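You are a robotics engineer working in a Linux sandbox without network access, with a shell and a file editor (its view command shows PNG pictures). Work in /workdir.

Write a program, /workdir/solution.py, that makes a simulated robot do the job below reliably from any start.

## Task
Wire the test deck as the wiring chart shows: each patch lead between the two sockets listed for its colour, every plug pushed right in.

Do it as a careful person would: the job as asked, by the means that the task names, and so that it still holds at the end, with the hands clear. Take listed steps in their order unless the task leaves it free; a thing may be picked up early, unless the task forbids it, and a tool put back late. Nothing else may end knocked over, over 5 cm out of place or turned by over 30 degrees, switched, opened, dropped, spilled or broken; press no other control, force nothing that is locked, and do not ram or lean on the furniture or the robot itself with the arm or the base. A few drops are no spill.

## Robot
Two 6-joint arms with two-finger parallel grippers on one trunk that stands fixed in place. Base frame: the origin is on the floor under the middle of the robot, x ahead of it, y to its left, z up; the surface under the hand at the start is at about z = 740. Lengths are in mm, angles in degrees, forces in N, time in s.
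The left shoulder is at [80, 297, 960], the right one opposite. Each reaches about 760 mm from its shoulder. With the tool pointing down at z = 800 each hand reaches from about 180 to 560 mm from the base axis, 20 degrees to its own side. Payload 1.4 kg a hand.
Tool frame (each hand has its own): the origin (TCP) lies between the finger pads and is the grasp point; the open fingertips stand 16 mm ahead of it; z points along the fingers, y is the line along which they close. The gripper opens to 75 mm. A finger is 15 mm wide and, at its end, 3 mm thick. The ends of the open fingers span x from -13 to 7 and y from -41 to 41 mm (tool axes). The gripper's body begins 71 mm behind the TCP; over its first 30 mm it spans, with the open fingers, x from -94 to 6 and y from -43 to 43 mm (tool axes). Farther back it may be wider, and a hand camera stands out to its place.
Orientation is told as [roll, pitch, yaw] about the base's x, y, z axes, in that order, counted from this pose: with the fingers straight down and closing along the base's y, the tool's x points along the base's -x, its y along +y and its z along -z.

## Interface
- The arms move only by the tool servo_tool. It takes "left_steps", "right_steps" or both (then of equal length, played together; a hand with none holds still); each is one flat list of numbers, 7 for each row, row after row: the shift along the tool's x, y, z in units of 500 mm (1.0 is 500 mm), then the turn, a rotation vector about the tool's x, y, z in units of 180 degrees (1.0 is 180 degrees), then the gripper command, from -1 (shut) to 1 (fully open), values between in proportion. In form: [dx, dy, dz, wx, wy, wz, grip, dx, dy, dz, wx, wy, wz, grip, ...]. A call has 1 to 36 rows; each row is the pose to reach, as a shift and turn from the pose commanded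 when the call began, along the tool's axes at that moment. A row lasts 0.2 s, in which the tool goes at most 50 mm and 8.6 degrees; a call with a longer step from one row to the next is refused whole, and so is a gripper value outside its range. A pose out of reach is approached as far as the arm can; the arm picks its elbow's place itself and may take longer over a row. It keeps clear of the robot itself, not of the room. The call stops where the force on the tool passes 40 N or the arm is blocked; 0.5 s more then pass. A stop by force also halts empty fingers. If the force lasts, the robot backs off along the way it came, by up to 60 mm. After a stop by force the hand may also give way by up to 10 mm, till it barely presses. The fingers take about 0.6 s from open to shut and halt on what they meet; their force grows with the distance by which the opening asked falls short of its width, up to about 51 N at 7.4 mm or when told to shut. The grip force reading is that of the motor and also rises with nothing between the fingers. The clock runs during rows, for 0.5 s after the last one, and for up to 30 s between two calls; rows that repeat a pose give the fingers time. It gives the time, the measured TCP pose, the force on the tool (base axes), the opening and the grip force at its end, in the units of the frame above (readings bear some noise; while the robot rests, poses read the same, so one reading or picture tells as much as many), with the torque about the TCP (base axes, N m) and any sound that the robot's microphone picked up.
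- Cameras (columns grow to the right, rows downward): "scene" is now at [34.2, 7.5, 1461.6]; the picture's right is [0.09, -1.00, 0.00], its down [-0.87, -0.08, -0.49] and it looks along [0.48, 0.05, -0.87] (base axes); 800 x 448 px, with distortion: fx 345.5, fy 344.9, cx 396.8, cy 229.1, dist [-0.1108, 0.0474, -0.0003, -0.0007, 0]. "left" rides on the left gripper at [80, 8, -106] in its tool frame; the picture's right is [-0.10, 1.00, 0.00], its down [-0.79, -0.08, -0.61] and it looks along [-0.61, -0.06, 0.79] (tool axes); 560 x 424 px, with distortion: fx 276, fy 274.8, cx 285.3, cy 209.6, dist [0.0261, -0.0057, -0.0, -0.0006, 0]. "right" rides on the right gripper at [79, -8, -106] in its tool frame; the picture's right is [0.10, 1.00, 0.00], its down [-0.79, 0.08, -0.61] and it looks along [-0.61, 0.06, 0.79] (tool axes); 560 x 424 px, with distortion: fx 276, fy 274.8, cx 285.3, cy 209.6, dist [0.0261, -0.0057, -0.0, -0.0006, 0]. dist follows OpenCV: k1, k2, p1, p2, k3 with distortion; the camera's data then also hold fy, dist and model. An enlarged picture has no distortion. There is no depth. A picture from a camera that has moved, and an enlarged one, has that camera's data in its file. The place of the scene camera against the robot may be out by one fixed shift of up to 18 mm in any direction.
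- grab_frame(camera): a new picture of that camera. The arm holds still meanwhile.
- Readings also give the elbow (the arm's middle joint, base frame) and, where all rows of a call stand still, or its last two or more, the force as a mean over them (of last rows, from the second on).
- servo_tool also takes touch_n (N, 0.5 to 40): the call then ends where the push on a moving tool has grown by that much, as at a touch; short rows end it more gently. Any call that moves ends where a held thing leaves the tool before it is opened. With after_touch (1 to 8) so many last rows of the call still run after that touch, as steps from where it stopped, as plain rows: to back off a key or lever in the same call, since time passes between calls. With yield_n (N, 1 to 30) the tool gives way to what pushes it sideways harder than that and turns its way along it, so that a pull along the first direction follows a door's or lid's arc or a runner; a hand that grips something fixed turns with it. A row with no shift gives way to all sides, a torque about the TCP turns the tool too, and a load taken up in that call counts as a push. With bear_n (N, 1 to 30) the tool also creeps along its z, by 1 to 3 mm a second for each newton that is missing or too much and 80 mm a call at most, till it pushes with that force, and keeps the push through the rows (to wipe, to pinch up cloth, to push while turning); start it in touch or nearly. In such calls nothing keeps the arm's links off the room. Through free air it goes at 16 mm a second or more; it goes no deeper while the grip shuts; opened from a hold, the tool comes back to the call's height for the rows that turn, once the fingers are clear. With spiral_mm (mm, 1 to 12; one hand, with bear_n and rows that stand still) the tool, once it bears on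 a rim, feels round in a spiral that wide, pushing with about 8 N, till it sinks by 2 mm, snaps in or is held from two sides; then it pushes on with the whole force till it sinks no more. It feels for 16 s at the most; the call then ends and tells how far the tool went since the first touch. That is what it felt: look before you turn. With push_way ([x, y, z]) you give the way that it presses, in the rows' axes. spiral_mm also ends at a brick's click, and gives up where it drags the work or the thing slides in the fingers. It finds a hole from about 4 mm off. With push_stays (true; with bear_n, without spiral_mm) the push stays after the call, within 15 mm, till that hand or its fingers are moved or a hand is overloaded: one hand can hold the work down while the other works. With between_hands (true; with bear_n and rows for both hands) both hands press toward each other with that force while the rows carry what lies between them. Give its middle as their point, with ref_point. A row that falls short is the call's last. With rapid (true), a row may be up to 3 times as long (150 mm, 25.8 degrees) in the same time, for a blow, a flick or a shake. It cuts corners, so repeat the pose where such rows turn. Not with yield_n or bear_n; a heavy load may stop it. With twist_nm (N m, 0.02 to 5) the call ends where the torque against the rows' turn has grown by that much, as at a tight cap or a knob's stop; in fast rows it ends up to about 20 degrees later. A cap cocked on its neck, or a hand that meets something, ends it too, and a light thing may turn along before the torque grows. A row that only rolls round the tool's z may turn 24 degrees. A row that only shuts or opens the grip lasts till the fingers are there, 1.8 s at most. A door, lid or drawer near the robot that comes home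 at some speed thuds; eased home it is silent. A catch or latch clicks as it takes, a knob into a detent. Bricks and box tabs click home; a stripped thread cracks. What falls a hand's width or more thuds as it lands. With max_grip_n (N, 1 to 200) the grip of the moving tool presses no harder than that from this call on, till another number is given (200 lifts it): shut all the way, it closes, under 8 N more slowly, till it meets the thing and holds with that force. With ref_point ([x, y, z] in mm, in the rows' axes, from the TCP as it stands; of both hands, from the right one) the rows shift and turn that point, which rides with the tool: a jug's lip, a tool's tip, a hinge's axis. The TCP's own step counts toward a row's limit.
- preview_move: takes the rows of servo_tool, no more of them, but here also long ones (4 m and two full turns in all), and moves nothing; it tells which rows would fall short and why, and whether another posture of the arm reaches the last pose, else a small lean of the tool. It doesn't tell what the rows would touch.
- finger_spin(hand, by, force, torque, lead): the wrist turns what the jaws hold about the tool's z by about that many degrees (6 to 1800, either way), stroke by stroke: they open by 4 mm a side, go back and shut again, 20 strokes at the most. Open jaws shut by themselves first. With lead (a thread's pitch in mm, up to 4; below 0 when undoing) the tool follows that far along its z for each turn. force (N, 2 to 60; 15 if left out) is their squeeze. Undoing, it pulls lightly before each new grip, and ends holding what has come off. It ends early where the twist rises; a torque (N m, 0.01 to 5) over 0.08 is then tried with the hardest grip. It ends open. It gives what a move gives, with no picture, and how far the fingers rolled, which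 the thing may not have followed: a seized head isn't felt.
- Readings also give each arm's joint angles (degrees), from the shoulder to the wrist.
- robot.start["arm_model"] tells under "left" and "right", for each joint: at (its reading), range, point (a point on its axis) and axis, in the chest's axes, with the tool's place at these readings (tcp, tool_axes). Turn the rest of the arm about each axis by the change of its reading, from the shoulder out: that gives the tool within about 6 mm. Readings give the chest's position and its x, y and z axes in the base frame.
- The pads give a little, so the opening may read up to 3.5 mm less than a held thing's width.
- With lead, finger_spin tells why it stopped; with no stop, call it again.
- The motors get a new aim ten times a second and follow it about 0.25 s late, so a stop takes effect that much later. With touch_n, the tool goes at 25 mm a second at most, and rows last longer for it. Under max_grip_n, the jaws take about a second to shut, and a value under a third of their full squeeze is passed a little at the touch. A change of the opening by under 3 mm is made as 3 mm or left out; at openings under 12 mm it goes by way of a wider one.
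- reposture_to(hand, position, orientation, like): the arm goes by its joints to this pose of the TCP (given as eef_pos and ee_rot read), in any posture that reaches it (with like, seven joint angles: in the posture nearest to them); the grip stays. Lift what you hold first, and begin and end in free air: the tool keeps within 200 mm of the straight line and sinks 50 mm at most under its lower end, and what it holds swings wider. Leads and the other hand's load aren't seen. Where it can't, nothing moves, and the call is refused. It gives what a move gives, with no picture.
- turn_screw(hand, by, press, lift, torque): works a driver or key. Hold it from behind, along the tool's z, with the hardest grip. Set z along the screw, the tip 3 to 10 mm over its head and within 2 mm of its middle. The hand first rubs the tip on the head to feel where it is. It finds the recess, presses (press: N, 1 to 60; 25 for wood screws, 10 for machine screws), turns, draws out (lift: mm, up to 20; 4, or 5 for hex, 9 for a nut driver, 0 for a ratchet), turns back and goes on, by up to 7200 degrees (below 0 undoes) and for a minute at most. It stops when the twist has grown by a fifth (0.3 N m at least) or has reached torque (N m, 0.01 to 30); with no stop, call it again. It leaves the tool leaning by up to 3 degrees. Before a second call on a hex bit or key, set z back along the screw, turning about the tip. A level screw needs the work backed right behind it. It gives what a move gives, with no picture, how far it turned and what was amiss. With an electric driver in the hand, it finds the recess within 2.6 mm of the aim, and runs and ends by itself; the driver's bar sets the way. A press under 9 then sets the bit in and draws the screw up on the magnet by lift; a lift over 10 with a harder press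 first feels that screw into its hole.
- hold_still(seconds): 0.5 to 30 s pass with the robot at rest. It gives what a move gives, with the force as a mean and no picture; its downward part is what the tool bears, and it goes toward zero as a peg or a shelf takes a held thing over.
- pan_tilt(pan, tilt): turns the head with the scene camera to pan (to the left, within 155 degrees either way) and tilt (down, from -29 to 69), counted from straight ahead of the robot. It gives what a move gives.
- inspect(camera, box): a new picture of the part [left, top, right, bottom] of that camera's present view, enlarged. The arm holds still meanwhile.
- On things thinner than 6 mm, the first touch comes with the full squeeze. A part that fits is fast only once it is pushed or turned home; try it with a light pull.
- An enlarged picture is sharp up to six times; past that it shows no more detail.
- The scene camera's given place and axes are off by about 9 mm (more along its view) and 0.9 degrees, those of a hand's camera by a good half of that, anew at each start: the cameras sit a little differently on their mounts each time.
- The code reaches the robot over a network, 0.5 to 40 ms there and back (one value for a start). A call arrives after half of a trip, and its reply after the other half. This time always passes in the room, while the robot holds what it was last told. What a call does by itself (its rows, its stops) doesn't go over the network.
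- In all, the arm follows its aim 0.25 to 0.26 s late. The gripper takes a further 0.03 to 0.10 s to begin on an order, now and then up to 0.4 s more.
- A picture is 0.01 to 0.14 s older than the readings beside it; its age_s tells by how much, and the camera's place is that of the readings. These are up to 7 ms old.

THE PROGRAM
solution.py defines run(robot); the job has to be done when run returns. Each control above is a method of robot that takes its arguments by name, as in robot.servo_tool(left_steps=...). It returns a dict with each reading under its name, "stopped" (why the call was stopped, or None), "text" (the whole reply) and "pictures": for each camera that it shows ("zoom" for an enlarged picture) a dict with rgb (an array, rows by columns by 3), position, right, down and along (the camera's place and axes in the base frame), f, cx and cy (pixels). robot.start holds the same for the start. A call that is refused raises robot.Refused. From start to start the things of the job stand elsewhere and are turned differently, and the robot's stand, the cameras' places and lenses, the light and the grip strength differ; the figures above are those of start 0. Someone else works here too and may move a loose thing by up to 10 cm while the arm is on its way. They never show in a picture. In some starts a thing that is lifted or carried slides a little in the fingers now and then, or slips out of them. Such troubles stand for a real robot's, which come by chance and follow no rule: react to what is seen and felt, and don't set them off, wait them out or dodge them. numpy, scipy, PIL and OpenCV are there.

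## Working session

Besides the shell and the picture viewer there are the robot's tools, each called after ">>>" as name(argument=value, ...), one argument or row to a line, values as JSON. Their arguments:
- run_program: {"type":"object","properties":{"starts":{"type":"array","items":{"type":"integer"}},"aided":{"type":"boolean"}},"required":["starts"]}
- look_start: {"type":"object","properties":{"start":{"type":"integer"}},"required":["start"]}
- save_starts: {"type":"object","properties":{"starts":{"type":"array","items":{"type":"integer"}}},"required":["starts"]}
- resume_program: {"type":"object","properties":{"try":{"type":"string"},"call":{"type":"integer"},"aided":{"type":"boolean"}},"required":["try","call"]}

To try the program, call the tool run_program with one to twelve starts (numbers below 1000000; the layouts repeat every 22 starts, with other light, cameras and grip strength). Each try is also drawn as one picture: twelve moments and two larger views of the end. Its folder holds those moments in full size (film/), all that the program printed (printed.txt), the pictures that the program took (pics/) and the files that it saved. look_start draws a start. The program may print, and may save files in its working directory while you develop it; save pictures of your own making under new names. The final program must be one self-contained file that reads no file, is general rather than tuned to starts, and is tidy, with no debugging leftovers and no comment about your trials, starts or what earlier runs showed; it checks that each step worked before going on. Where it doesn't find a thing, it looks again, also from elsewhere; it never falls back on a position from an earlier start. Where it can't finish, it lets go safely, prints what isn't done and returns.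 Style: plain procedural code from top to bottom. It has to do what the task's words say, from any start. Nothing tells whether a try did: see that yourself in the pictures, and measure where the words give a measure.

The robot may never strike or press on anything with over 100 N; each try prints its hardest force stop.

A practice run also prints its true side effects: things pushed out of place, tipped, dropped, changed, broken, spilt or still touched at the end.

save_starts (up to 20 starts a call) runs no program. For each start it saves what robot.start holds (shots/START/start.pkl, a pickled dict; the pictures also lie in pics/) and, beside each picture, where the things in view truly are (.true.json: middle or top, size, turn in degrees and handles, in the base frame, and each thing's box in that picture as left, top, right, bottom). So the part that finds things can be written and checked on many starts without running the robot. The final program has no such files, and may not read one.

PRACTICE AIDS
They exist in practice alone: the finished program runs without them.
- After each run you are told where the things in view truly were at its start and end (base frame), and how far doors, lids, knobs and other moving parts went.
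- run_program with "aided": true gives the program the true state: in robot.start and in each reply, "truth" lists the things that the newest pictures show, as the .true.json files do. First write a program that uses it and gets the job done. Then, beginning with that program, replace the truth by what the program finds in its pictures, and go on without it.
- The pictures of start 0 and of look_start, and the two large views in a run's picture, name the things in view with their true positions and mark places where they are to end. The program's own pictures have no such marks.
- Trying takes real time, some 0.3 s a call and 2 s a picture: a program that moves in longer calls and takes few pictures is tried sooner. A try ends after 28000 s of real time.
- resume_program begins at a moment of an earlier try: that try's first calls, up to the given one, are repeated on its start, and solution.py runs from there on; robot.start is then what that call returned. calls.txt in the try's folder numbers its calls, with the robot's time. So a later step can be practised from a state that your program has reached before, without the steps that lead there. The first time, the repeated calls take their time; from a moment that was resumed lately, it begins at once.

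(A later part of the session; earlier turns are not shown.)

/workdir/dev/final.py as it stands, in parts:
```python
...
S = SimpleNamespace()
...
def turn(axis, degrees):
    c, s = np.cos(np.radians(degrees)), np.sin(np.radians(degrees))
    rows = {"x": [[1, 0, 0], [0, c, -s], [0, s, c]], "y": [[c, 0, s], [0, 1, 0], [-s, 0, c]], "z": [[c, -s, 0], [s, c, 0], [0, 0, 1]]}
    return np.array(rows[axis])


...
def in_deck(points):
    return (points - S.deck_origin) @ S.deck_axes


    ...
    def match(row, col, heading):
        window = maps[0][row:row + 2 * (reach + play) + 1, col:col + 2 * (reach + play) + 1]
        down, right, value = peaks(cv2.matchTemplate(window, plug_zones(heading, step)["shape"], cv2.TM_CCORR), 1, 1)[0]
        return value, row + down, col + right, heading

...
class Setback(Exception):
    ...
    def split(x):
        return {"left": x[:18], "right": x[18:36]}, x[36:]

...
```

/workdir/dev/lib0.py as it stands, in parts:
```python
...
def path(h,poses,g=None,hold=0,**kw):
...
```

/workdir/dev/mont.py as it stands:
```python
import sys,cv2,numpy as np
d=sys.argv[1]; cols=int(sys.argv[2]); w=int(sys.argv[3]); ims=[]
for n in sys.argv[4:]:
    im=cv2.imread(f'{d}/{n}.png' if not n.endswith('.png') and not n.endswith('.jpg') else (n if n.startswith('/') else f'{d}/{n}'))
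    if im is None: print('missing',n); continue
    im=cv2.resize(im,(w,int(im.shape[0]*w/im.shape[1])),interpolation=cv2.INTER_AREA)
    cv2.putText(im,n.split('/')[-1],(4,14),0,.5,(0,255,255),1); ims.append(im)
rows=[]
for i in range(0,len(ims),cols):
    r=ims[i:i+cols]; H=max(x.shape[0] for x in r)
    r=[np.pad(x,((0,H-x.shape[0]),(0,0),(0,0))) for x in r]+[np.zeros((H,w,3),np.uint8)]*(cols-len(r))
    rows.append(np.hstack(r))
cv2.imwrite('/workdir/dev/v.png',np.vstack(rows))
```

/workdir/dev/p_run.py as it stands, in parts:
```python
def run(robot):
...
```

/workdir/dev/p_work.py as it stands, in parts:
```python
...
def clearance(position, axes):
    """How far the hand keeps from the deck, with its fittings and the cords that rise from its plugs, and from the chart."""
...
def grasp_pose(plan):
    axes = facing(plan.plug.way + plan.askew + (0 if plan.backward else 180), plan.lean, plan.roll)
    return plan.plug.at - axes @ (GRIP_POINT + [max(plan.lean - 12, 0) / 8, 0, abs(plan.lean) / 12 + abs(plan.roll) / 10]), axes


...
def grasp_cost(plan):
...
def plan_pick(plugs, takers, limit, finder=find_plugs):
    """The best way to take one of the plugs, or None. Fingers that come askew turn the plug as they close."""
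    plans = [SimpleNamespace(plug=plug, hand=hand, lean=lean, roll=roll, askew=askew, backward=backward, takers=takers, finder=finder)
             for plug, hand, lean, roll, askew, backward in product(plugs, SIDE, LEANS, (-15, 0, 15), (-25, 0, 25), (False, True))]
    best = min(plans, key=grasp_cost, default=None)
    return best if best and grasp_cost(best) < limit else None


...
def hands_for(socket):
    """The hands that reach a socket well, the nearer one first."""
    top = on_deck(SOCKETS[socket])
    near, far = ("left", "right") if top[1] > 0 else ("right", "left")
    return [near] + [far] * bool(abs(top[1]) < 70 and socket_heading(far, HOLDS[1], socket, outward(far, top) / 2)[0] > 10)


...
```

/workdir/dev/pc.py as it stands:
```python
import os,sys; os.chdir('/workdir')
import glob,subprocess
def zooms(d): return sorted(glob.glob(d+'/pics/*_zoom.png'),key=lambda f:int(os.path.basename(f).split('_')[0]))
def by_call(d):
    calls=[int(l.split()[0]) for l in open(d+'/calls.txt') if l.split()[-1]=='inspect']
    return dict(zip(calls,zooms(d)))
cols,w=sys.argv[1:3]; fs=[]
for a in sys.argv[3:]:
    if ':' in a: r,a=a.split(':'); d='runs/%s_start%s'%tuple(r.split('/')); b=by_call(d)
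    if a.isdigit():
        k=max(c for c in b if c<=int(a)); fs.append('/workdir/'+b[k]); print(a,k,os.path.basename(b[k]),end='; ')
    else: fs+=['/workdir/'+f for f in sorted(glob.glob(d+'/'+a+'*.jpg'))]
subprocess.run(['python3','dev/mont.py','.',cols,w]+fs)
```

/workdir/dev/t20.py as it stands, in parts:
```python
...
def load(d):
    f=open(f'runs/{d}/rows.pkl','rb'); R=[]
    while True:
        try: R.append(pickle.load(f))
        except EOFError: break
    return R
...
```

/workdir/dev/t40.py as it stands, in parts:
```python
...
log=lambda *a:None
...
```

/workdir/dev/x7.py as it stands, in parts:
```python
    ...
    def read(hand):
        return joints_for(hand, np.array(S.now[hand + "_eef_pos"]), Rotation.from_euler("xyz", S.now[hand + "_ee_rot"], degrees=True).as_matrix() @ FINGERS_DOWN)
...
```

```bash
cd /workdir && python3 dev/pc.py 3 600 038/87:side_0513 pin_518 f_0537 && python3 - <<'E'
import pickle
f=open('/workdir/runs/038_start87/rows.pkl','rb')
while True:
    try: n,rows,opt,r=pickle.load(f)
    except EOFError: break
    if 522<=n<=531: print(n, r['left_opening'], r['left_gripper_force'], r['right_opening'], r['stopped'], '|', r.get('heard'))
E
grep -l "held thing left" runs/0[23]*/trace.txt | wc -l; grep -h "held thing left" runs/03*/trace.txt | awk '{print $6}' | sort | uniq -c
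```

```text
522 10.8 59.1 2.5 None | None
523 11.5 10.1 2.5 None | None
524 0.4 23.9 2.9 stopped in row 19 (left hand): the held thing left the tool; the commanded pose is now the measured one | None
525 0.4 23.5 2.9 None | None
526 0.0 23.1 23.8 None | None
527 0.0 22.3 23.8 None | None
528 0.0 23.5 23.8 None | None
529 0.0 22.7 23.8 None | None
530 0.0 22.5 23.8 None | None
531 24.1 0.1 23.8 None | thud, thud, thud, thud
13
      1 lay_out
      3 pick
      1 put_down
      5 rise
      2 turn_by_pin
```

View /workdir/dev/v.png

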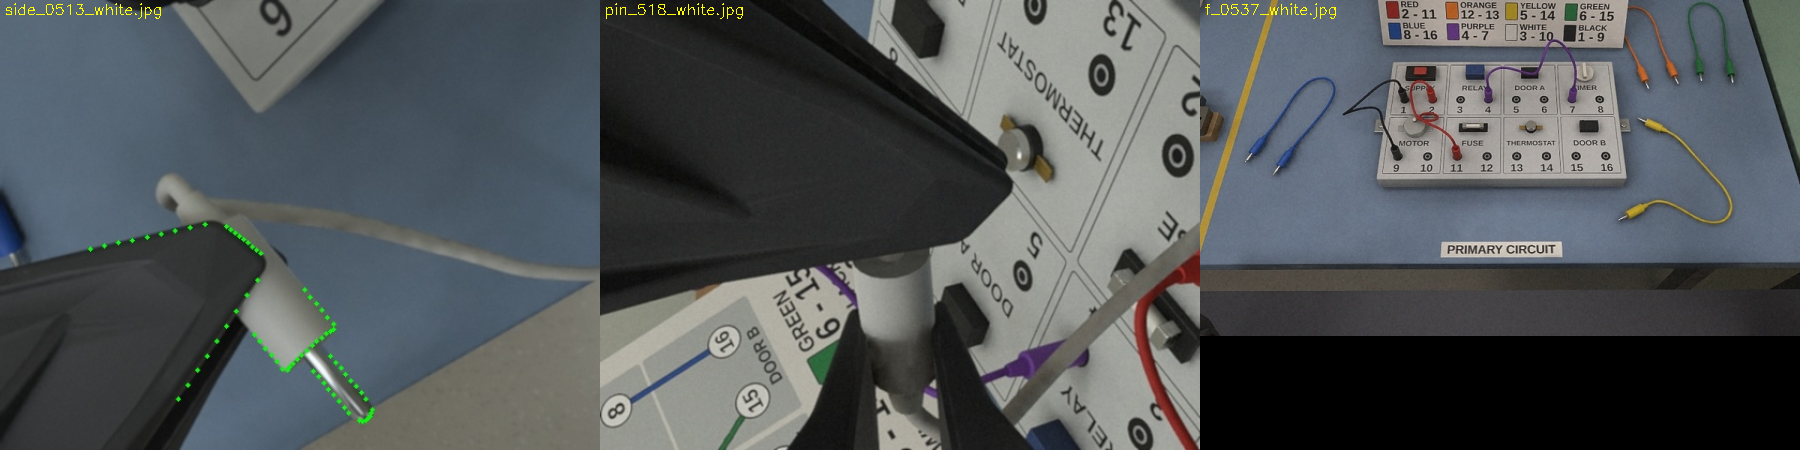

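```bash
cd /workdir && for s in 88 89 92 73 74 80 81 84 86 87 90 78; do d=runs/038_start$s; echo "== $s $(stat -c %w $d/log.txt | cut -c12-19) $(stat -c %y $d/log.txt | cut -c12-19) $(grep END $d/log.txt)"; grep -B4 "UNPLUG" $d/log.txt | grep -E "plugs|UNPLUG" | cut -c1-150; done; nproc
```

```text
== 88 07:29:11 08:33:41 END calls 1173 3884.70 missing []
   plugs white 0.34 242,28 w280 c0.37 | 0.29 240,169 w86 c0.33 | 0.26 389,289 w140 c0.38
   plugs white 0.39 748,324 w12 c0.49 | 0.34 658,-100 w278 c0.20 | 0.31 670,294 w82 c0.37
   plugs white 0.31 667,283 w84 c0.32 | 0.27 230,-260 w134 c0.50 | 0.27 663,1 w218 c0.26
   plugs white 0.28 731,338 w32 c0.32 | 0.28 751,349 w30 c0.12 | 0.22 756,-325 w4 c0.51
white t=818 #551 UNPLUG
== 89 07:29:38 08:33:10 END calls 1117 3828.54 missing []
   plugs orange 0.94 333,-164 w286 c0.00 | 0.17 338,-1 w154 c0.04 | 0.15 297,-18 w78 c0.00
orange t=1681 #1034 UNPLUG
== 92 07:29:38 09:06:34 END calls 1681 5836.39 missing []
   plugs white 0.27 241,136 w84 c0.30 | 0.24 317,236 w176 c0.00 | 0.14 244,-11 w186 c0.10
   plugs white 0.34 626,-145 w280 c0.17 | 0.31 621,249 w84 c0.36 | 0.25 673,641 w202 c0.13
   plugs white 0.31 624,1 w134 c0.55 | 0.28 622,122 w104 c0.47 | 0.27 622,245 w82 c0.26
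   plugs white 0.40 748,324 w24 c0.45 | 0.32 239,133 w86 c0.25 | 0.18 653,277 w32 c0.48
white t=763 #499 UNPLUG
   plugs white 0.27 241,136 w84 c0.30 | 0.19 325,226 w352 c0.00 | 0.14 244,-11 w186 c0.10
   plugs white 0.35 626,-145 w280 c0.17 | 0.31 621,249 w84 c0.35 | 0.25 623,115 w80 c0.15
   plugs white 0.46 748,-199 w350 c0.49 | 0.38 624,-1 w134 c0.56 | 0.28 621,245 w84 c0.28
   plugs white 0.40 748,326 w26 c0.44 | 0.33 622,-145 w282 c0.16 | 0.20 729,317 w34 c0.50
white t=858 #558 UNPLUG
   plugs white 0.27 241,138 w84 c0.30 | 0.14 244,-11 w186 c0.10
   plugs white 0.34 626,-145 w280 c0.17 | 0.31 621,249 w84 c0.35 | 0.25 673,641 w202 c0.13
   plugs white 0.35 220,-249 w136 c0.51 | 0.32 622,121 w104 c0.52 | 0.28 622,245 w82 c0.27
   plugs white 0.40 748,325 w24 c0.45 | 0.32 755,627 w20 c0.51 | 0.25 637,269 w200 c0.49
white t=953 #617 UNPLUG
   plugs white 0.22 241,138 w84 c0.30 | 0.20 324,192 w354 c0.00 | 0.14 244,-11 w186 c0.10
   plugs white 0.34 626,-145 w280 c0.17 | 0.31 621,249 w84 c0.36 | 0.25 673,641 w202 c0.13
   plugs white 0.30 220,-244 w136 c0.51 | 0.29 620,245 w82 c0.27 | 0.24 681,645 w194 c0.04
   plugs white 0.47 749,627 w28 c0.52 | 0.39 748,324 w24 c0.45 | 0.22 730,316 w32 c0.50
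white t=1069 #690 UNPLUG
   plugs white 0.20 319,185 w178 c0.01 | 0.17 241,138 w84 c0.30 | 0.14 244,-11 w186 c0.10
   plugs white 0.35 626,-145 w280 c0.17 | 0.31 621,249 w84 c0.36 | 0.26 623,115 w80 c0.14
   plugs white 0.34 219,-250 w136 c0.53 | 0.28 621,120 w284 c0.46 | 0.27 621,244 w82 c0.30
   plugs white 0.43 751,628 w30 c0.51 | 0.39 747,323 w24 c0.46 | 0.19 652,275 w22 c0.49
white t=1164 #749 UNPLUG
   plugs white 0.23 312,174 w180 c0.00 | 0.14 244,-11 w186 c0.10 | 0.12 248,145 w10 c0.09
   plugs white 0.35 626,-145 w280 c0.17 | 0.31 621,249 w84 c0.36 | 0.25 673,641 w202 c0.13
   plugs white 0.34 621,126 w286 c0.56 | 0.31 218,-249 w136 c0.53 | 0.27 620,244 w82 c0.27
   plugs white 0.39 749,324 w26 c0.42 | 0.29 632,-146 w36 c0.79 | 0.21 729,315 w32 c0.50
white t=1287 #819 UNPLUG
   plugs orange 0.54 387,257 w118 c0.42
   plugs orange 0.47 383,255 w116 c0.31
   plugs orange 0.83 393,276 w134 c0.00
orange t=2413 #1494 UNPLUG
   plugs orange 0.88 329,195 w78 c0.26 | 0.22 334,160 w152 c0.10
orange t=2579 #1592 UNPLUG
== 73 07:29:36 08:37:14 END calls 1177 4076.37 missing []
   plugs orange 0.91 343,-214 w248 c0.50 | 0.20 363,-175 w240 c0.20
orange t=1780 #1094 UNPLUG
== 74 07:29:39 08:33:48 END calls 1126 3865.97 missing []
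== 80 07:29:08 08:39:16 END calls 1155 4224.86 missing []
   plugs orange 0.89 341,-161 w268 c0.23 | 0.24 346,-110 w266 c0.03 | 0.17 342,-48 w284 c0.05
orange t=1781 #1062 UNPLUG
== 81 07:28:46 08:30:48 END calls 1101 3735.30 missing []
   plugs white 0.85 255,137 w170 c0.00 | 0.13 201,-114 w194 c0.12 | 0.10 208,42 w134 c0.10
white t=849 #540 UNPLUG
== 84 07:29:12 08:39:29 END calls 1254 4231.72 missing []
   plugs purple 0.95 339,215 w84 c0.14 | 0.24 349,131 w286 c0.03 | 0.19 341,165 w100 c0.00
purple t=210 #148 UNPLUG
   plugs orange 
   plugs orange 0.13 346,620 w62 c0.09
   plugs orange 0.16 347,626 w60 c0.09 | 0.10 488,590 w286 c0.99
   plugs orange 
orange t=1892 #1168 UNPLUG
== 86 07:29:08 08:36:44 END calls 1120 4072.78 missing []
   plugs orange 0.91 383,-170 w306 c0.18 | 0.20 395,-7 w10 c0.15 | 0.18 354,-31 w92 c0.00
orange t=1692 #1030 UNPLUG
== 87 07:28:47 09:27:42 END calls 2059 7150.40 missing [3, 10]
== 90 07:28:47 08:44:53 END calls 1348 4581.68 missing []
   plugs purple 
   plugs purple 0.27 528,165 w40 c0.01 | 0.24 521,187 w-4 c0.02 | 0.19 505,146 w218 c0.02
   plugs purple 
   plugs purple 0.30 562,201 w38 c0.02 | 0.27 548,191 w220 c0.00 | 0.25 549,222 w14 c0.00
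purple t=187 #147 UNPLUG
   plugs red 0.82 233,211 w170 c0.00 | 0.15 281,203 w352 c0.01
red t=479 #327 UNPLUG
== 78 07:28:47 08:33:09 END calls 1127 3876.72 missing []
2
```

```bash
cd /workdir && python3 - <<'E'
import glob,re,subprocess
args=[]
for s,ns in [(88,[551]),(89,[1034]),(92,[499,617,1494,1592]),(73,[1094]),(80,[1062]),(81,[540]),(84,[148,1168]),(86,[1030]),(90,[147,327])]:
    fs=sorted(glob.glob('runs/038_start%d/f_*.jpg'%s))
    for n in ns:
        f=[x for x in fs if int(re.search(r'f_(\d+)',x).group(1))<=n][-1]
        args.append('038/%d:%s'%(s,f.split('/')[-1][:6]))
print(args)
subprocess.run(['python3','dev/pc.py','4','500']+args)
E
```

```text
['038/88:f_0526', '038/89:f_1033', '038/92:f_0474', '038/92:f_0592', '038/92:f_1493', '038/92:f_1591', '038/73:f_1093', '038/80:f_1061', '038/81:f_0539', '038/84:f_0147', '038/84:f_1143', '038/86:f_1029', '038/90:f_0122', '038/90:f_0326']
```

View /workdir/dev/v.png

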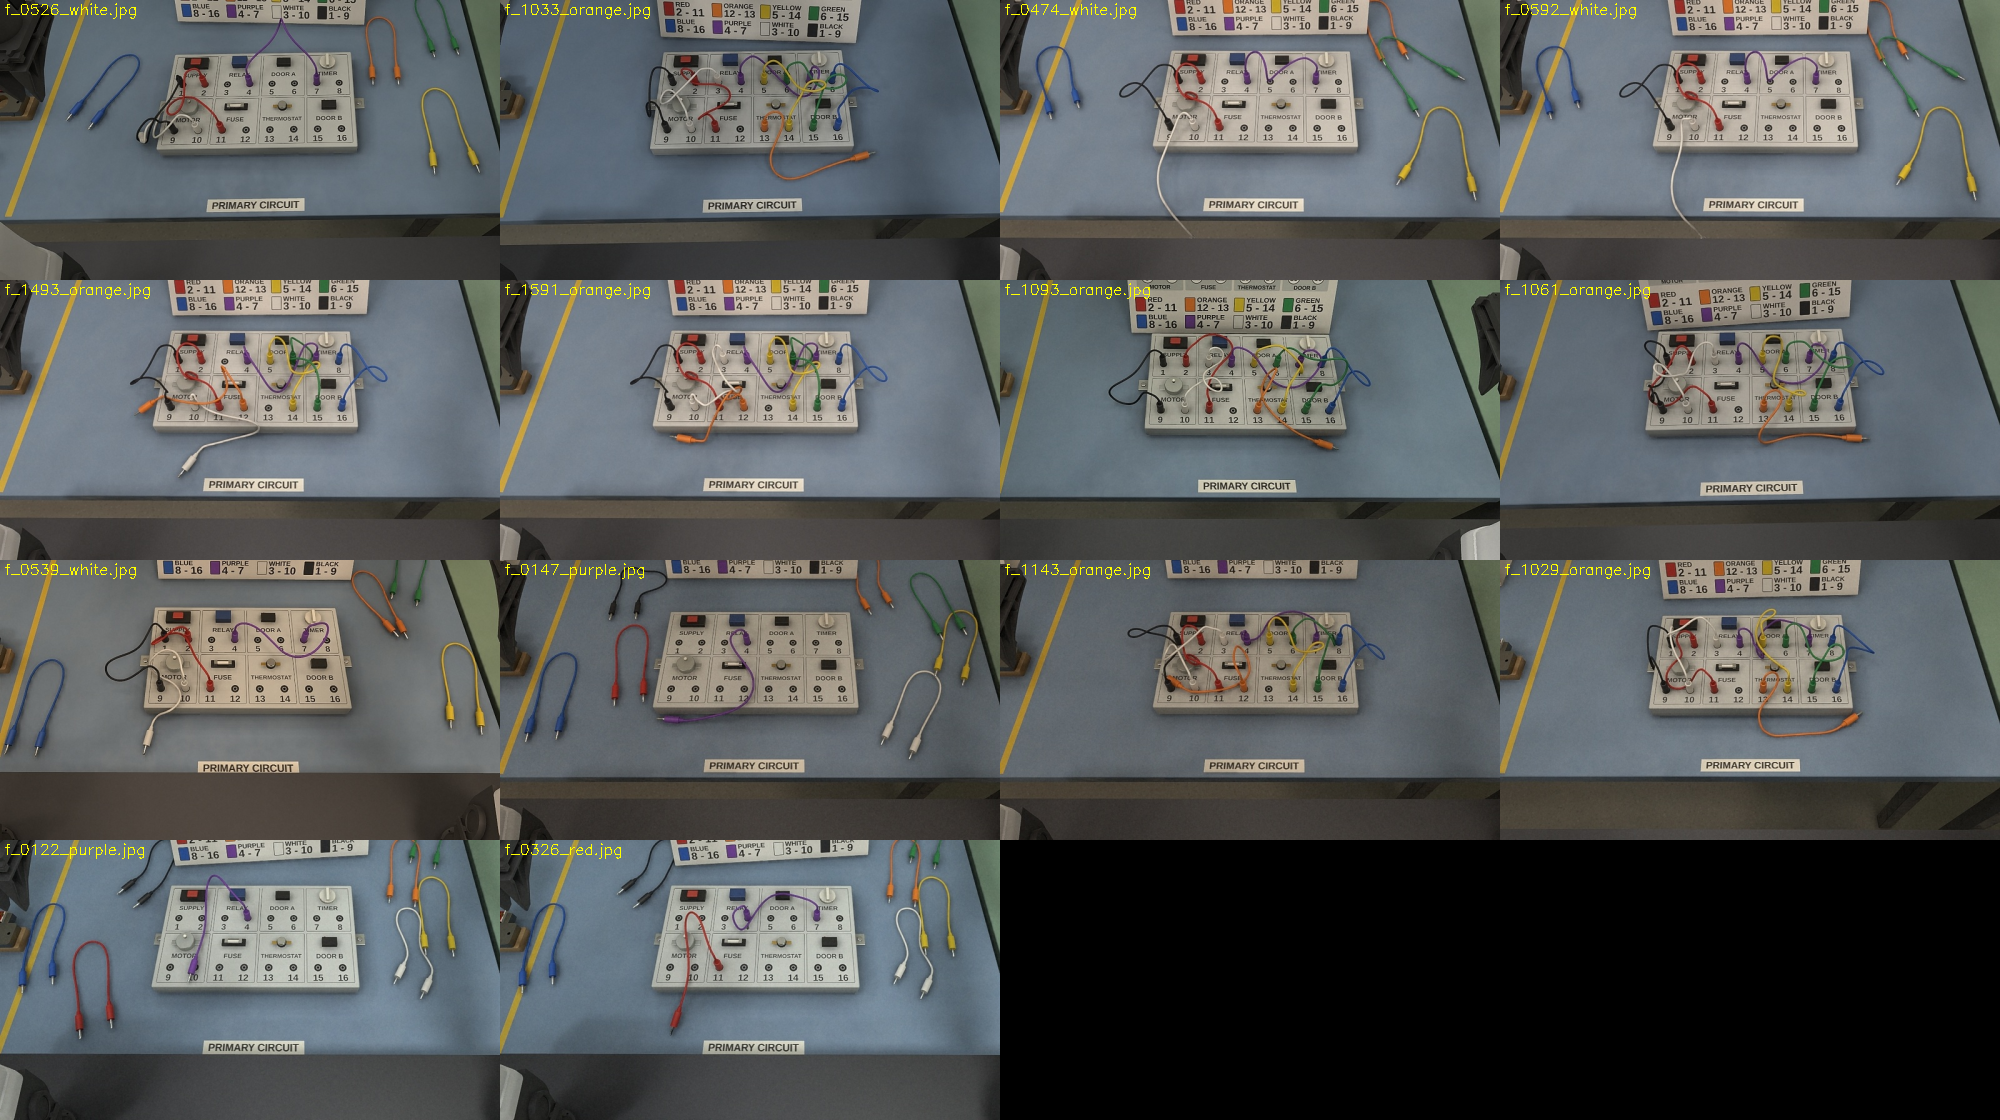

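```bash
cd /workdir && cat dev/t45.py; grep -h "^calls" runs/038_start*/log.txt; awk '/^#(4[2-7][0-9]|50[0-9]|51[0-9]|52[0-9]) /' runs/038_start92/trace.txt | grep -E "lay_out|rise|pick|unplug|turn_upright|show_plug" | cut -c1-200; grep -n "white" runs/038_start92/log.txt | head -12
```

```text
exec(open('dev/t40.py').read().split("if __name__")[0])
import re
from multiprocessing import Pool
def one(d):
    out=[]
    sts=sorted((int(f.split('_')[-1][:-4]),f) for f in glob.glob(d+'/st_*'))
    L=open(d+'/log.txt').read().split('\n')
    for i,l in enumerate(L):
        m=re.match(r'(\w+) t=\d+ #(\d+) (\w+) (-?\d+) (-?\d+)a?(-?\d+)? (\w+) (\w+) find_plugs cost ([\d.]+) \[(.*)\] (-?\d+)',l)
        if not m or m[8]!='True': continue
        n=int(m[2]); vars(S).update(pickle.load(open(max(s for s in sts if s[0]<=n)[1],'rb'))); S.failed=[]
        plug=SimpleNamespace(at=on_deck([*np.array(m[10].split(),float),-26]),way=int(m[11]),crowd=0)
        plan=SimpleNamespace(plug=plug,hand=m[3],lean=int(m[4]),roll=int(m[5]),askew=int(m[6] or 0),backward=False,takers=[m[3]])
        new=grasp_cost(plan); keep=S.seated; S.seated=set(); old=grasp_cost(plan); S.seated=keep
        if new>old+3:
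            b=plan_pick([plug],[m[3]],200); dn=[x for x in L[i:i+5] if x.startswith('   down')]
            out.append('%s %s #%d l%s r%s %s w%s old %.0f new %.0f %s -> %s'%(d[-2:],m[1],n,m[4],m[5],m[10],m[11],old,new,dn[0][8:] if dn else '',b and (b.hand,b.lean,b.roll,b.askew,b.backward,round(grasp_cost(b)))))
    return out
with Pool(2) as p:
    for o in p.imap(one,sorted(glob.glob('runs/037*'))):
        for l in o: print(l)
for d in sorted(glob.glob('runs/037*')):
    load_run(d); out=[]
    for socket,hand,taker in ((8,'left','left'),(11,'left','left'),(12,'right','right'),(3,'left','right'),(13,'left','left'),(15,'right','right')):
        side=SIDE[taker]; across=resting_place(socket,taker); over=40+20*ramp(S.deck_origin[0],375,415)
        e=[]
        for o,z in ((70, 1090), (0, 990), (-195, 930)):
            want=on_deck([STRIP-over,across+side*o,z-DECK_Z]); p,a=above(hand,want,0); e.append('%d/%d'%(length(p-want),np.degrees(np.arccos(-a[2,2]))))
        out.append(','.join(e))
    print(d[-2:],S.deck_origin[:2].round(),*out)
calls 55 103.26 deck [448.3 -71.2 772. ] -0.20
calls 55 101.56 deck [420.2 -37.9 772. ] 0.78
calls 55 93.87 deck [446.1  52.4 772. ] -0.84
calls 55 98.44 deck [433.9  18.9 772. ] 1.05
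calls 55 91.72 deck [385.5 -35.5 772. ] -0.21
calls 55 93.20 deck [437.   64.1 772. ] 0.00
calls 55 93.62 deck [480.4   8.6 772. ] 0.06
calls 55 95.56 deck [451.9  17.7 772. ] 0.14
calls 55 100.06 deck [428.6 101.9 772. ] 0.75
calls 55 95.64 deck [426.5  32.8 772. ] 0.89
calls 55 91.12 deck [367.9  74.5 772. ] -0.07
calls 55 106.36 deck [427.9  68.2 772. ] -0.18
#422 t642.1 r1362 l n17 pick p[267.2  13.  828.6] e[  0.3   0.1 -97.9] F[0.4 0.4 1.7] op39.6 gf0   
#422 t642.1 r1362 r n17 pick p[ 330.8 -389.7  980. ] e[ 0.4  0.2 -0.1] F[-1.8  1.6 -0.8] op23.7 gf0   
#424 t643.6 r1364 l n4 pick p[263.4  10.1 786.3] e[  -0.2    0.2 -108.2] F[0.3 2.  0.8] op39.6 gf0   
#426 t644.7 r1365 l n2 pick p[261.4  11.7 766.5] e[  -0.4    0.3 -108.2] F[ 0.1 -0.1  0.7] op23.7 gf0   
#428 t649.3 r1368 l n8 pick p[264.1   7.9 759.3] e[   0.6   -0.4 -107.9] F[-0.3  1.5  1.2] op23.7 gf0   
#430 t651.8 r1371 l n3 pick p[263.6   9.4 796.5] e[   0.2   -0.6 -107.9] F[-0.7  0.8 -1. ] op10.4 gf56   
#431 t653.5 r1376 l n6 rise p[264.2   8.8 901.8] e[   0.2    0.1 -107.8] F[-0.4  1.1 -1.8] op10.4 gf56   
#432 t661.3 r1397 l n36 lay_out p[ 254.8  401.3 1093.5] e[ 14.5 -25.4  -3.4] F[ 0.8 -0.3  2.8] op10.4 gf55   
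#433 t663.8 r1402 l n10 lay_out p[ 229.5  423.1 1090.3] e[ 18.6 -24.1  -4. ] F[-0.2  0.1 -0.1] op10.4 gf55   
#434 t668.5 r1412 l n21 lay_out p[230.7 158.6 928.5] e[-0.1  0.5  0.4] F[0.1 0.3 0.3] op10.4 gf55   
#435 t671.3 r1418 l n11 turn_upright p[338.  178.1 926.9] e[-61.1   3.9  26. ] F[0.9 0.3 0.7] op10.4 gf56   
#436 t675.7 r1423 r n19 show_plug p[318.  142.8 993.3] e[-28.7  -9.4 137.4] F[-0.6 -2.6 -1.3] op23.7 gf0   
#454 t706.2 r1466 r n10 show_plug p[311.  139.4 994.7] e[-28.4 -10.3 138. ] F[-0.9 -2.2 -2.4] op23.7 gf0   
#456 t711.2 r1477 r n19 turn_upright p[ 329.9 -392.2  983.7] e[-0.4 -0.4  0. ] F[ 1.8 -0.2  0.6] op23.7 gf0   
#500 t767.2 r1577 l n13 unplug p[345.6 185.8 854. ] e[  0.3 -12.2 -10. ] F[ 1.8 -0.4  0.7] op29.6 gf0   
#502 t769.3 r1581 l n7 unplug p[365.5 181.  799.9] e[  0.2  -9.6 -10.2] F[-3.7  0.1  0.9] op29.6 gf0   
#509 t782.9 r1623 l n4 rise p[376.7 179.8 905.8] e[-0.1 -0.5 -9.8] F[-1.1 -0.5 -0.1] op10.4 gf56   
#510 t789.9 r1645 l n32 lay_out p[ 222.4  452.5 1090.1] e[ 21.4 -21.7  -3.9] F[0.7 0.5 1.5] op10.4 gf56   
#511 t794.6 r1658 l n21 lay_out p[222.8 188.8 928.5] e[0.1 0.5 0.4] F[0.6 0.3 0.8] op10.4 gf56   
#512 t797.4 r1665 l n11 turn_upright p[338.  179.9 928.4] e[-61.5   3.3  25.9] F[-0.3 -0.1  0.8] op10.4 gf56   
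#513 t801.7 r1677 r n19 show_plug p[318.3 144.9 995.6] e[-29.3  -8.6 137.3] F[-1.  -2.1 -1.3] op23.7 gf0   
#515 t806.5 r1692 r n19 turn_upright p[ 331.7 -389.3  981.2] e[-0.  -0.1  0.1] F[ 1.2 -0.1  0.1] op23.7 gf0   
135:   place white {'blu': 0, 'gre': 0, 'yel': 0, 'ora': 0}
136:   plugs white 0.84 410,-174 w148 c0.00 | 0.81 382,-218 w148 c0.00 | 0.27 241,138 w84 c0.30
137:white t=597 #400 right 0 0 False False find_plugs cost 40.00 [ -17.  -242.3] 148
138:   plugs white 0.92 380,-216 w148 c0.00 | 0.88 408,-173 w146 c0.00 | 0.09 444,-129 w-2 c0.04
139:   plugs white 0.91 409,-174 w146 c0.00 | 0.57 380,-218 w146 c0.00 | 0.16 455,-199 w338 c0.00
142:   plugs white 0.88 294,-287 w276 c0.15 | 0.69 268,15 w82 c0.07 | 0.30 240,-2 w278 c0.31
143:white t=637 #421 left 0 0 False True find_plugs cost 4.44 [-159.6  -52.7] 82
144:   plugs white 0.32 264,11 w72 c0.18 | 0.27 241,-1 w278 c0.19 | 0.15 241,-67 w250 c0.01
145:   plugs white 0.41 263,10 w72 c0.17 | 0.20 248,-10 w-4 c0.15 | 0.14 222,-35 w268 c0.16
163:   plugs white 0.27 241,136 w84 c0.30 | 0.24 317,236 w176 c0.00 | 0.14 244,-11 w186 c0.10
164:   plugs white 0.34 626,-145 w280 c0.17 | 0.31 621,249 w84 c0.36 | 0.25 673,641 w202 c0.13
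165:   plugs white 0.31 624,1 w134 c0.55 | 0.28 622,122 w104 c0.47 | 0.27 622,245 w82 c0.26
```

```bash
cd /workdir && cat > dev/t46.py <<'E'
exec(open('dev/t40.py').read().split("if __name__")[0])
import re,collections
for run in sys.argv[1:]:
    stat=collections.defaultdict(list)
    for d in sorted(glob.glob('runs/%s*'%run)):
        if not os.path.exists(d+'/log.txt'): continue
        L=open(d+'/log.txt').read().split('\n')
        m=re.search(r'deck \[(.*?)\] (-?[\d.]+)',[l for l in L if l.startswith('calls')][0]); o=np.array(m[1].split(),float); R=turn('z',float(m[2]))
        seats=collections.Counter(); wait=None
        for l in L:
            if l.startswith('   seat'): wait=True; last=l
            m=re.match(r'   plugs (\w+) ?(?:([\d.]+) (-?\d+),(-?\d+) w(-?\d+))?',l)
            if l.startswith('   place') or l.startswith('   like'): wait=None
            if m and wait:
                wait=None
                if m[2] and float(m[2])>0.46:
                    p=(np.array([float(m[3]),float(m[4]),0])-o)@R
                    stat[m[1]].append('%d'%p[0]+('n' if o[0]<400 else ''))
                else: stat[m[1]].append('X')
    print(run)
    for c,v in stat.items(): print('  %-7s'%c,' '.join(v))
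E
python3 dev/t46.py 035 036 037 038; diff <(grep -n "overhang" dev/p_work_037.bak) <(grep -n overhang dev/p_work.py); grep -n "lay_out(" dev/p_work_037.bak
```

```text
1,7c1,7
< 110:def lay_out(hand, across, side, overhang):
< 113:    It comes to lie this far across, with its pin toward that side; overhang is how far ahead of the hand it hangs.
< 120:        path.append(above(hand, on_deck([STRIP - overhang, np.sign(y) * max(abs(y), DECK_HALF + 100), 1090 - DECK_Z]), 0))
< 121:    setting = [above(hand, on_deck([STRIP - overhang, across + side * out, z - DECK_Z]), 0) for out, z in ((70, 1090), (60, 1040), (0, 990), (-195, 930))]
< 491:def lay_down(hand, taker, overhang, z=768):
< 495:    lay_out(hand, across, side, overhang)
< 496:    put_down(hand, across - 335 * side, (-90 if overhang < 0 else 90) * side, z, 85 * side)
---
> 112:def lay_out(hand, across, side, overhang):
> 115:    It comes to lie this far across, with its pin toward that side; overhang is how far ahead of the hand it hangs.
> 122:        path.append(above(hand, on_deck([STRIP - overhang, np.sign(y) * max(abs(y), DECK_HALF + 100), 1090 - DECK_Z]), 0))
> 123:    setting = [above(hand, on_deck([STRIP - overhang, across + side * out, z - DECK_Z]), 0) for out, z in ((70, 1090), (60, 1040), (0, 990), (-195, 930))]
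> 496:def lay_down(hand, taker, overhang, tries, z=768):
> 500:    lay_out(hand, across, side, overhang)
> 501:    put_down(hand, across - 335 * side, (-90 if overhang < 0 else 90) * side, z, 85 * side)
110:def lay_out(hand, across, side, overhang):
474:    lay_out(hand, resting_place(socket, taker) + SIDE[taker] * aside, SIDE[taker], 40 + nearer + 12 * ramp(S.deck_origin[0], 380, 420))
495:    lay_out(hand, across, side, overhang)Traceback (most recent call last):
  File "/workdir/dev/t46.py", line 8, in <module>
    m=re.search(r'deck \[(.*?)\] (-?[\d.]+)',[l for l in L if l.startswith('calls')][0]); o=np.array(m[1].split(),float); R=turn('z',float(m[2]))
                                             ~~~~~~~~~~~~~~~~~~~~~~~~~~~~~~~~~~~~~~~^^^
IndexError: list index out of range
```

```bash
cd /workdir && sed -i "s/        m=re.search(r'deck/        if not any(l.startswith('calls') for l in L): continue\n        m=re.search(r'deck/" dev/t46.py && python3 dev/t46.py 033 034 035 036 037 038
```

```text
033
034
035
036
037
  black   -103 -131 -120 -116 -120 -75n -129 -120 -112 -96 -87
  red     -67 -103 -142 -139 -96 -138n -86 -139 -135n -121n -126 -129 -151
  white   -134 -129 -117 -123 -144n -126 -138 -139n -132 -116 -152
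  purple  -121 -118 -125 -159 -121 -85 -134n -126 -115 X -123n -124 -96 -117
  blue    -97 -110 -146 -103 -115 -103n -125 -132 -73n -99 -96 -112
  green   -65 -65 -124 -100 -114 -123n -72 -136 -46n -84 -134 -127
  yellow  -129 -134 -121 -101 -139 -135n -120 -140 -69n -120 -130 -118
  orange  -86 -115 -105 -122 X -131 -104 -93 -95 -110 -81n -139 -121 -55n -136 -92 -131 -132
038
  purple  -111 -110 -139 -108 -83n -98 -169 -127 -93 -123 -103 X -123n -124
  red     -140 -137 -130 -131 -64n -139 -172 -148 -137 -71 -135n -119n -142
  black   -110 -111 -133 -108 -78n -134 -124 -106 -113 -143 -92n -126
  white   -130 -126 -100 -125 -131n -85n -138 -116 X -120 -134 -104n X X X X X X
  blue    -127 -112 -117 -137 -62n -113 -137 -128 -125 -108 -84n -115
  green   -130 -122 -131 -138 -74n -105 -130 -129 -132 -131 -45n -148
  yellow  -153 -130 -129 -74 -62n -128 -129 -69 -158 -128 -115n -119
  orange  -104 -133 -131 -136 -96 -146 -124n X -137 -97 -152 -116 -153 -88 -123 -85n -35 -166
```

```bash
cd /workdir && cat > dev/t47.py <<'E'
exec(open('dev/t40.py').read().split("if __name__")[0])
for s,n,at,way,crowd in [(89,1034,(333,-164),286,0),(73,1094,(343,-214),248,.5),(80,1062,(341,-161),268,.23),(86,1030,(383,-170),306,.18),(81,540,(255,137),170,0),(84,148,(339,215),84,.14),(90,327,(233,211),170,0),(92,1592,(329,195),78,.26),(92,1494,(393,276),134,0)]:
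    d='runs/038_start%d'%s
    sts=sorted((int(f.split('_')[-1][:-4]),f) for f in glob.glob(d+'/st_*'))
    f=max(x for x in sts if x[0]<=n)[1]; vars(S).update(pickle.load(open(f,'rb'))); S.failed=[]
    colour=f.split('_')[-2]; first,second=sorted(S.wiring[colour],key=lambda n:n not in S.seated)
    plug=SimpleNamespace(at=np.array([*at,746.]),way=way,crowd=crowd)
    takers=hands_for(second)
    def show(b): return b and (b.hand,b.lean,b.roll,b.askew,b.backward,round(grasp_cost(b)),'clear %.0f'%clearance(*grasp_pose(b)))
    b=plan_pick([plug],takers,900); a=show(b); keep=S.seated; S.seated=set(); c=plan_pick([plug],takers,900); cs=show(c); S.seated=keep
    print(s,colour,in_deck(plug.at)[:2].round(),way,takers,a,'| without plugs',cs, c and clearance(*grasp_pose(c)).round())
E
python3 dev/t47.py; grep -n "something is in" runs/03[5-8]*/log.txt | cut -c1-120
```

```text
89 orange [ -97. -195.] 286 ['left', 'right'] ('right', 6, 0, 25, False, 38, 'clear 2') | without plugs ('right', 6, 0, 25, False, 38, 'clear 2') 2.0
73 orange [-105. -143.] 248 ['right', 'left'] None | without plugs None None
80 orange [ -96. -178.] 268 ['left', 'right'] None | without plugs None None
86 orange [ -98. -179.] 306 ['left', 'right'] None | without plugs None None
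81 white [-131.  172.] 170 ['left', 'right'] ('left', -6, -15, 0, False, 28, 'clear 6') | without plugs ('left', -6, -15, 0, False, 24, 'clear 8') 6.0
84 purple [-98. 151.] 84 ['right', 'left'] None | without plugs None None
90 red [-135.  136.] 170 ['left'] ('right', -6, 15, -25, False, 117, 'clear 6') | without plugs ('right', -6, 15, -25, False, 114, 'clear 8') 6.0
92 orange [-99. 126.] 78 ['left', 'right'] None | without plugs None None
92 orange [-36. 208.] 134 ['left', 'right'] ('left', 12, -15, 0, False, 27, 'clear 4') | without plugs ('left', 12, -15, 0, False, 27, 'clear 4') 4.0
runs/037_start55/log.txt:57:SETBACK purple #185 something is in the left hand's way
runs/037_start56/log.txt:54:SETBACK purple #214 something is in the left hand's way
runs/037_start68/log.txt:89:SETBACK red #270 something is in the left hand's way
runs/038_start81/log.txt:177:SETBACK white #512 something is in the left hand's way
runs/038_start92/log.txt:531:SETBACK orange #1446 something is in the left hand's way
runs/038_start92/log.txt:536:SETBACK orange #1465 something is in the left hand's way
runs/038_start92/log.txt:541:SETBACK orange #1484 something is in the left hand's way
```

```bash
cd /workdir && cat dev/t40.py | head -40; grep -B6 -A8 "SETBACK.*#55[0-9]" runs/038_start84/log.txt | cut -c1-160; awk '/^#(54[5-9]|55[0-9]|56[0-6]) /' runs/038_start84/trace.txt | cut -c1-250; grep -h "regrip \[.*0\. " runs/03[78]*/log.txt | wc -l;  grep -h "   turned" runs/03[78]*/log.txt | wc -l
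```

```text
import glob,json,os,sys
exec(open('solution.py').read())
log=lambda *a:None
def load_view(f,scene=True):
    j=json.load(open(f[:-4]+'.json')); j['rgb']=cv2.imread(f)[:,:,::-1].copy(); v=as_view(j)
    return {**v,**S.scene_pose} if scene else v
def load_run(d):
    st=pickle.load(open(sorted(glob.glob(d+'/st_*'))[0],'rb')); vars(S).update(st); S.failed=[]
def zooms(d): return sorted(glob.glob(d+'/pics/*_zoom.png'),key=lambda f:int(os.path.basename(f).split('_')[0]))
def first_views(d): return [load_view(f) for f in zooms(d)[:9]]
def by_call(d):
    calls=[int(l.split()[0]) for l in open(d+'/calls.txt') if l.split()[-1]=='inspect']
    z=zooms(d); assert len(z)==len(calls),(len(z),len(calls)); return dict(zip(calls,z))
if __name__=='__main__':
  from multiprocessing import Pool
  def one(d):
    load_run(d); vs=first_views(d); out=[]
    for c in COLOURS:
        S.colour=c
        ps=find_plugs(map_table(vs,'scene',c,TABLE_RANGE),0)[:3]
        out.append(c[:3]+' '+' '.join('%2d'%(100*p.score) for p in ps).ljust(8))
    return d[5:]+' '+' | '.join(out)
  ds=[d for d in sorted(glob.glob('runs/03[27]*')) if glob.glob(d+'/st_*') and os.path.exists(d+'/pics/013_zoom.png')]
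  with Pool(2) as p:
    for l in p.imap(one,ds): print(l)
   plugs white 0.79 300,261 w164 c0.00 | 0.10 350,226 w304 c0.33
   down [-1.6 -0.8 -0.3]
   grip 10.90 58.20
   side #539 [ -6.6   5.2 125. ] 0.47 [ 5.2  0.6 -0.5] 0.57
   pin 7.00 [-1.1  1.   0.2]
   regrip [3.5 0.  5.6] 10.60
SETBACK white #555 a move was stopped
   plugs white 0.78 310,277 w102 c0.02 | 0.17 330,247 w186 c0.01 | 0.14 253,-15 w8 c0.16
white t=928 #567 left 12 0 False True find_plugs cost 3.95 [-127.  213.] 102
   plugs white 0.66 312,275 w104 c0.00 | 0.34 368,246 w-2 c0.21 | 0.33 350,246 w178 c0.21
   plugs white 0.56 311,273 w282 c0.00 | 0.11 333,244 w190 c0.27
   down [ 0.   1.9 -0.4]
   grip 10.90 58.20
   plugs white 0.83 313,315 w220 c0.00 | 0.23 410,290 w342 c0.00 | 0.23 392,297 w334 c0.00
white t=957 #585 left 0 0 False True find_plugs cost 0.00 [-124.  251.] 220
#546 t893.4 r1903 l n3 set_grip p[339.7 174.9 929.1] e[-61.7   3.2  25.9] F[ 0.5  0.  -1.8] op19.8 gf0   
#547 t894.3 r1904 l n2 turn_by_pin p[337.9 168.4 927.2] e[-61.9   3.4  25.7] F[ 1.4  0.6 -0.9] op19.8 gf0   
#548 t896.9 r1907 l n10 settle p[338.1 167.4 924.7] e[-61.2   3.7  25.9] F[ 0.1 -0.4  0.9] op19.8 gf0   
#549 t898.2 r1909 l n3 set_grip p[338.3 167.4 925.2] e[-61.3   4.1  26.1] F[-0.6 -1.2  0.5] op10.6 gf58 {'max_grip_n': 200}  
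#550 t899.3 r1910 l n3 set_grip p[338.3 167.6 925.1] e[-61.3   4.   26.1] F[-0.3  0.5  0.2] op11.2 gf9 {'max_grip_n': 6}  
#551 t903.9 r1922 r n19 turn_by_pin p[333.3 131.8 913.4] e[ 23.9 -69.5  85.9] F[-0.3  0.9 -0.4] op2.9 gf58  stopped in row 19 (left hand): the held thing left the tool; the commanded pose is now the measured one 
#552 t905.0 r1926 l n3 set_grip p[336.5 165.5 925.8] e[-61.6   4.   25.4] F[ 0.3 -0.8 -0.3] op9.6 gf58 {'max_grip_n': 200}  
#553 t906.4 r1929 r n3 set_grip p[328.3 130.7 913.9] e[ 27.3 -69.4  83.8] F[-0.8  0.2  0.8] op23.7 gf0   
#554 t907.7 r1933 r n4 turn_by_pin p[352.4  87.8 929.8] e[ 23.1 -69.4  86.6] F[-0.2  0.4 -1.7] op23.7 gf0   
#555 t911.8 r1943 r n18 turn_upright p[ 328.4 -390.9  980.5] e[0.1 0.  0.1] F[-0.9  0.1 -0.7] op23.7 gf0   
#556 t912.9 r1945 r n3 set_grip p[ 328.5 -391.   980.6] e[ 0.1 -0.1  0.1] F[-0.3  0.1 -1.5] op23.7 gf0   
#557 t913.8 r1947 r n2 let_go p[ 329.1 -390.5  979.9] e[-0.1  0.  -0.1] F[-1.9  1.4 -0.5] op23.7 gf0   
#558 t919.4 r1962 l n25 put_down p[300.  347.9 791.4] e[ -0.3  -0.5 -88.9] F[ 0.  -0.5  0.7] op9.3 gf58   
#559 t920.7 r1965 l n3 set_grip p[298.3 347.9 790.2] e[ -0.4  -0.3 -89.1] F[0.4 0.  0.8] op24.3 gf0   
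#560 t923.0 r1966 l n9 rise p[298.1 347.7 950.7] e[ -0.1  -0.2 -88.7] F[-0.7  0.  -1.3] op24.3 gf0   
#561 t924.1 r1967 l n3 set_grip p[298.2 347.7 950.7] e[ -0.1  -0.2 -88.7] F[-0.7  0.5 -1. ] op24.3 gf0   
#562 t927.2 r1969 l n13 let_go p[329.5 390.2 979.3] e[ 0.2  0.4 -0.3] F[-3.3 -2.1 -1.5] op24.3 gf0   
#563 t928.1 r1970 l n2 front_views p[331.4 390.9 979.4] e[-0.1 -0.3  0.3] F[ 1.3 -0.5  0.2] op24.3 gf0   
#563 t928.1 r1970 r n2 front_views p[ 330.4 -389.6  978.8] e[ 0.2  0.3 -0.2] F[-1.1  0.7 -1.1] op23.7 gf0   
126
398
```

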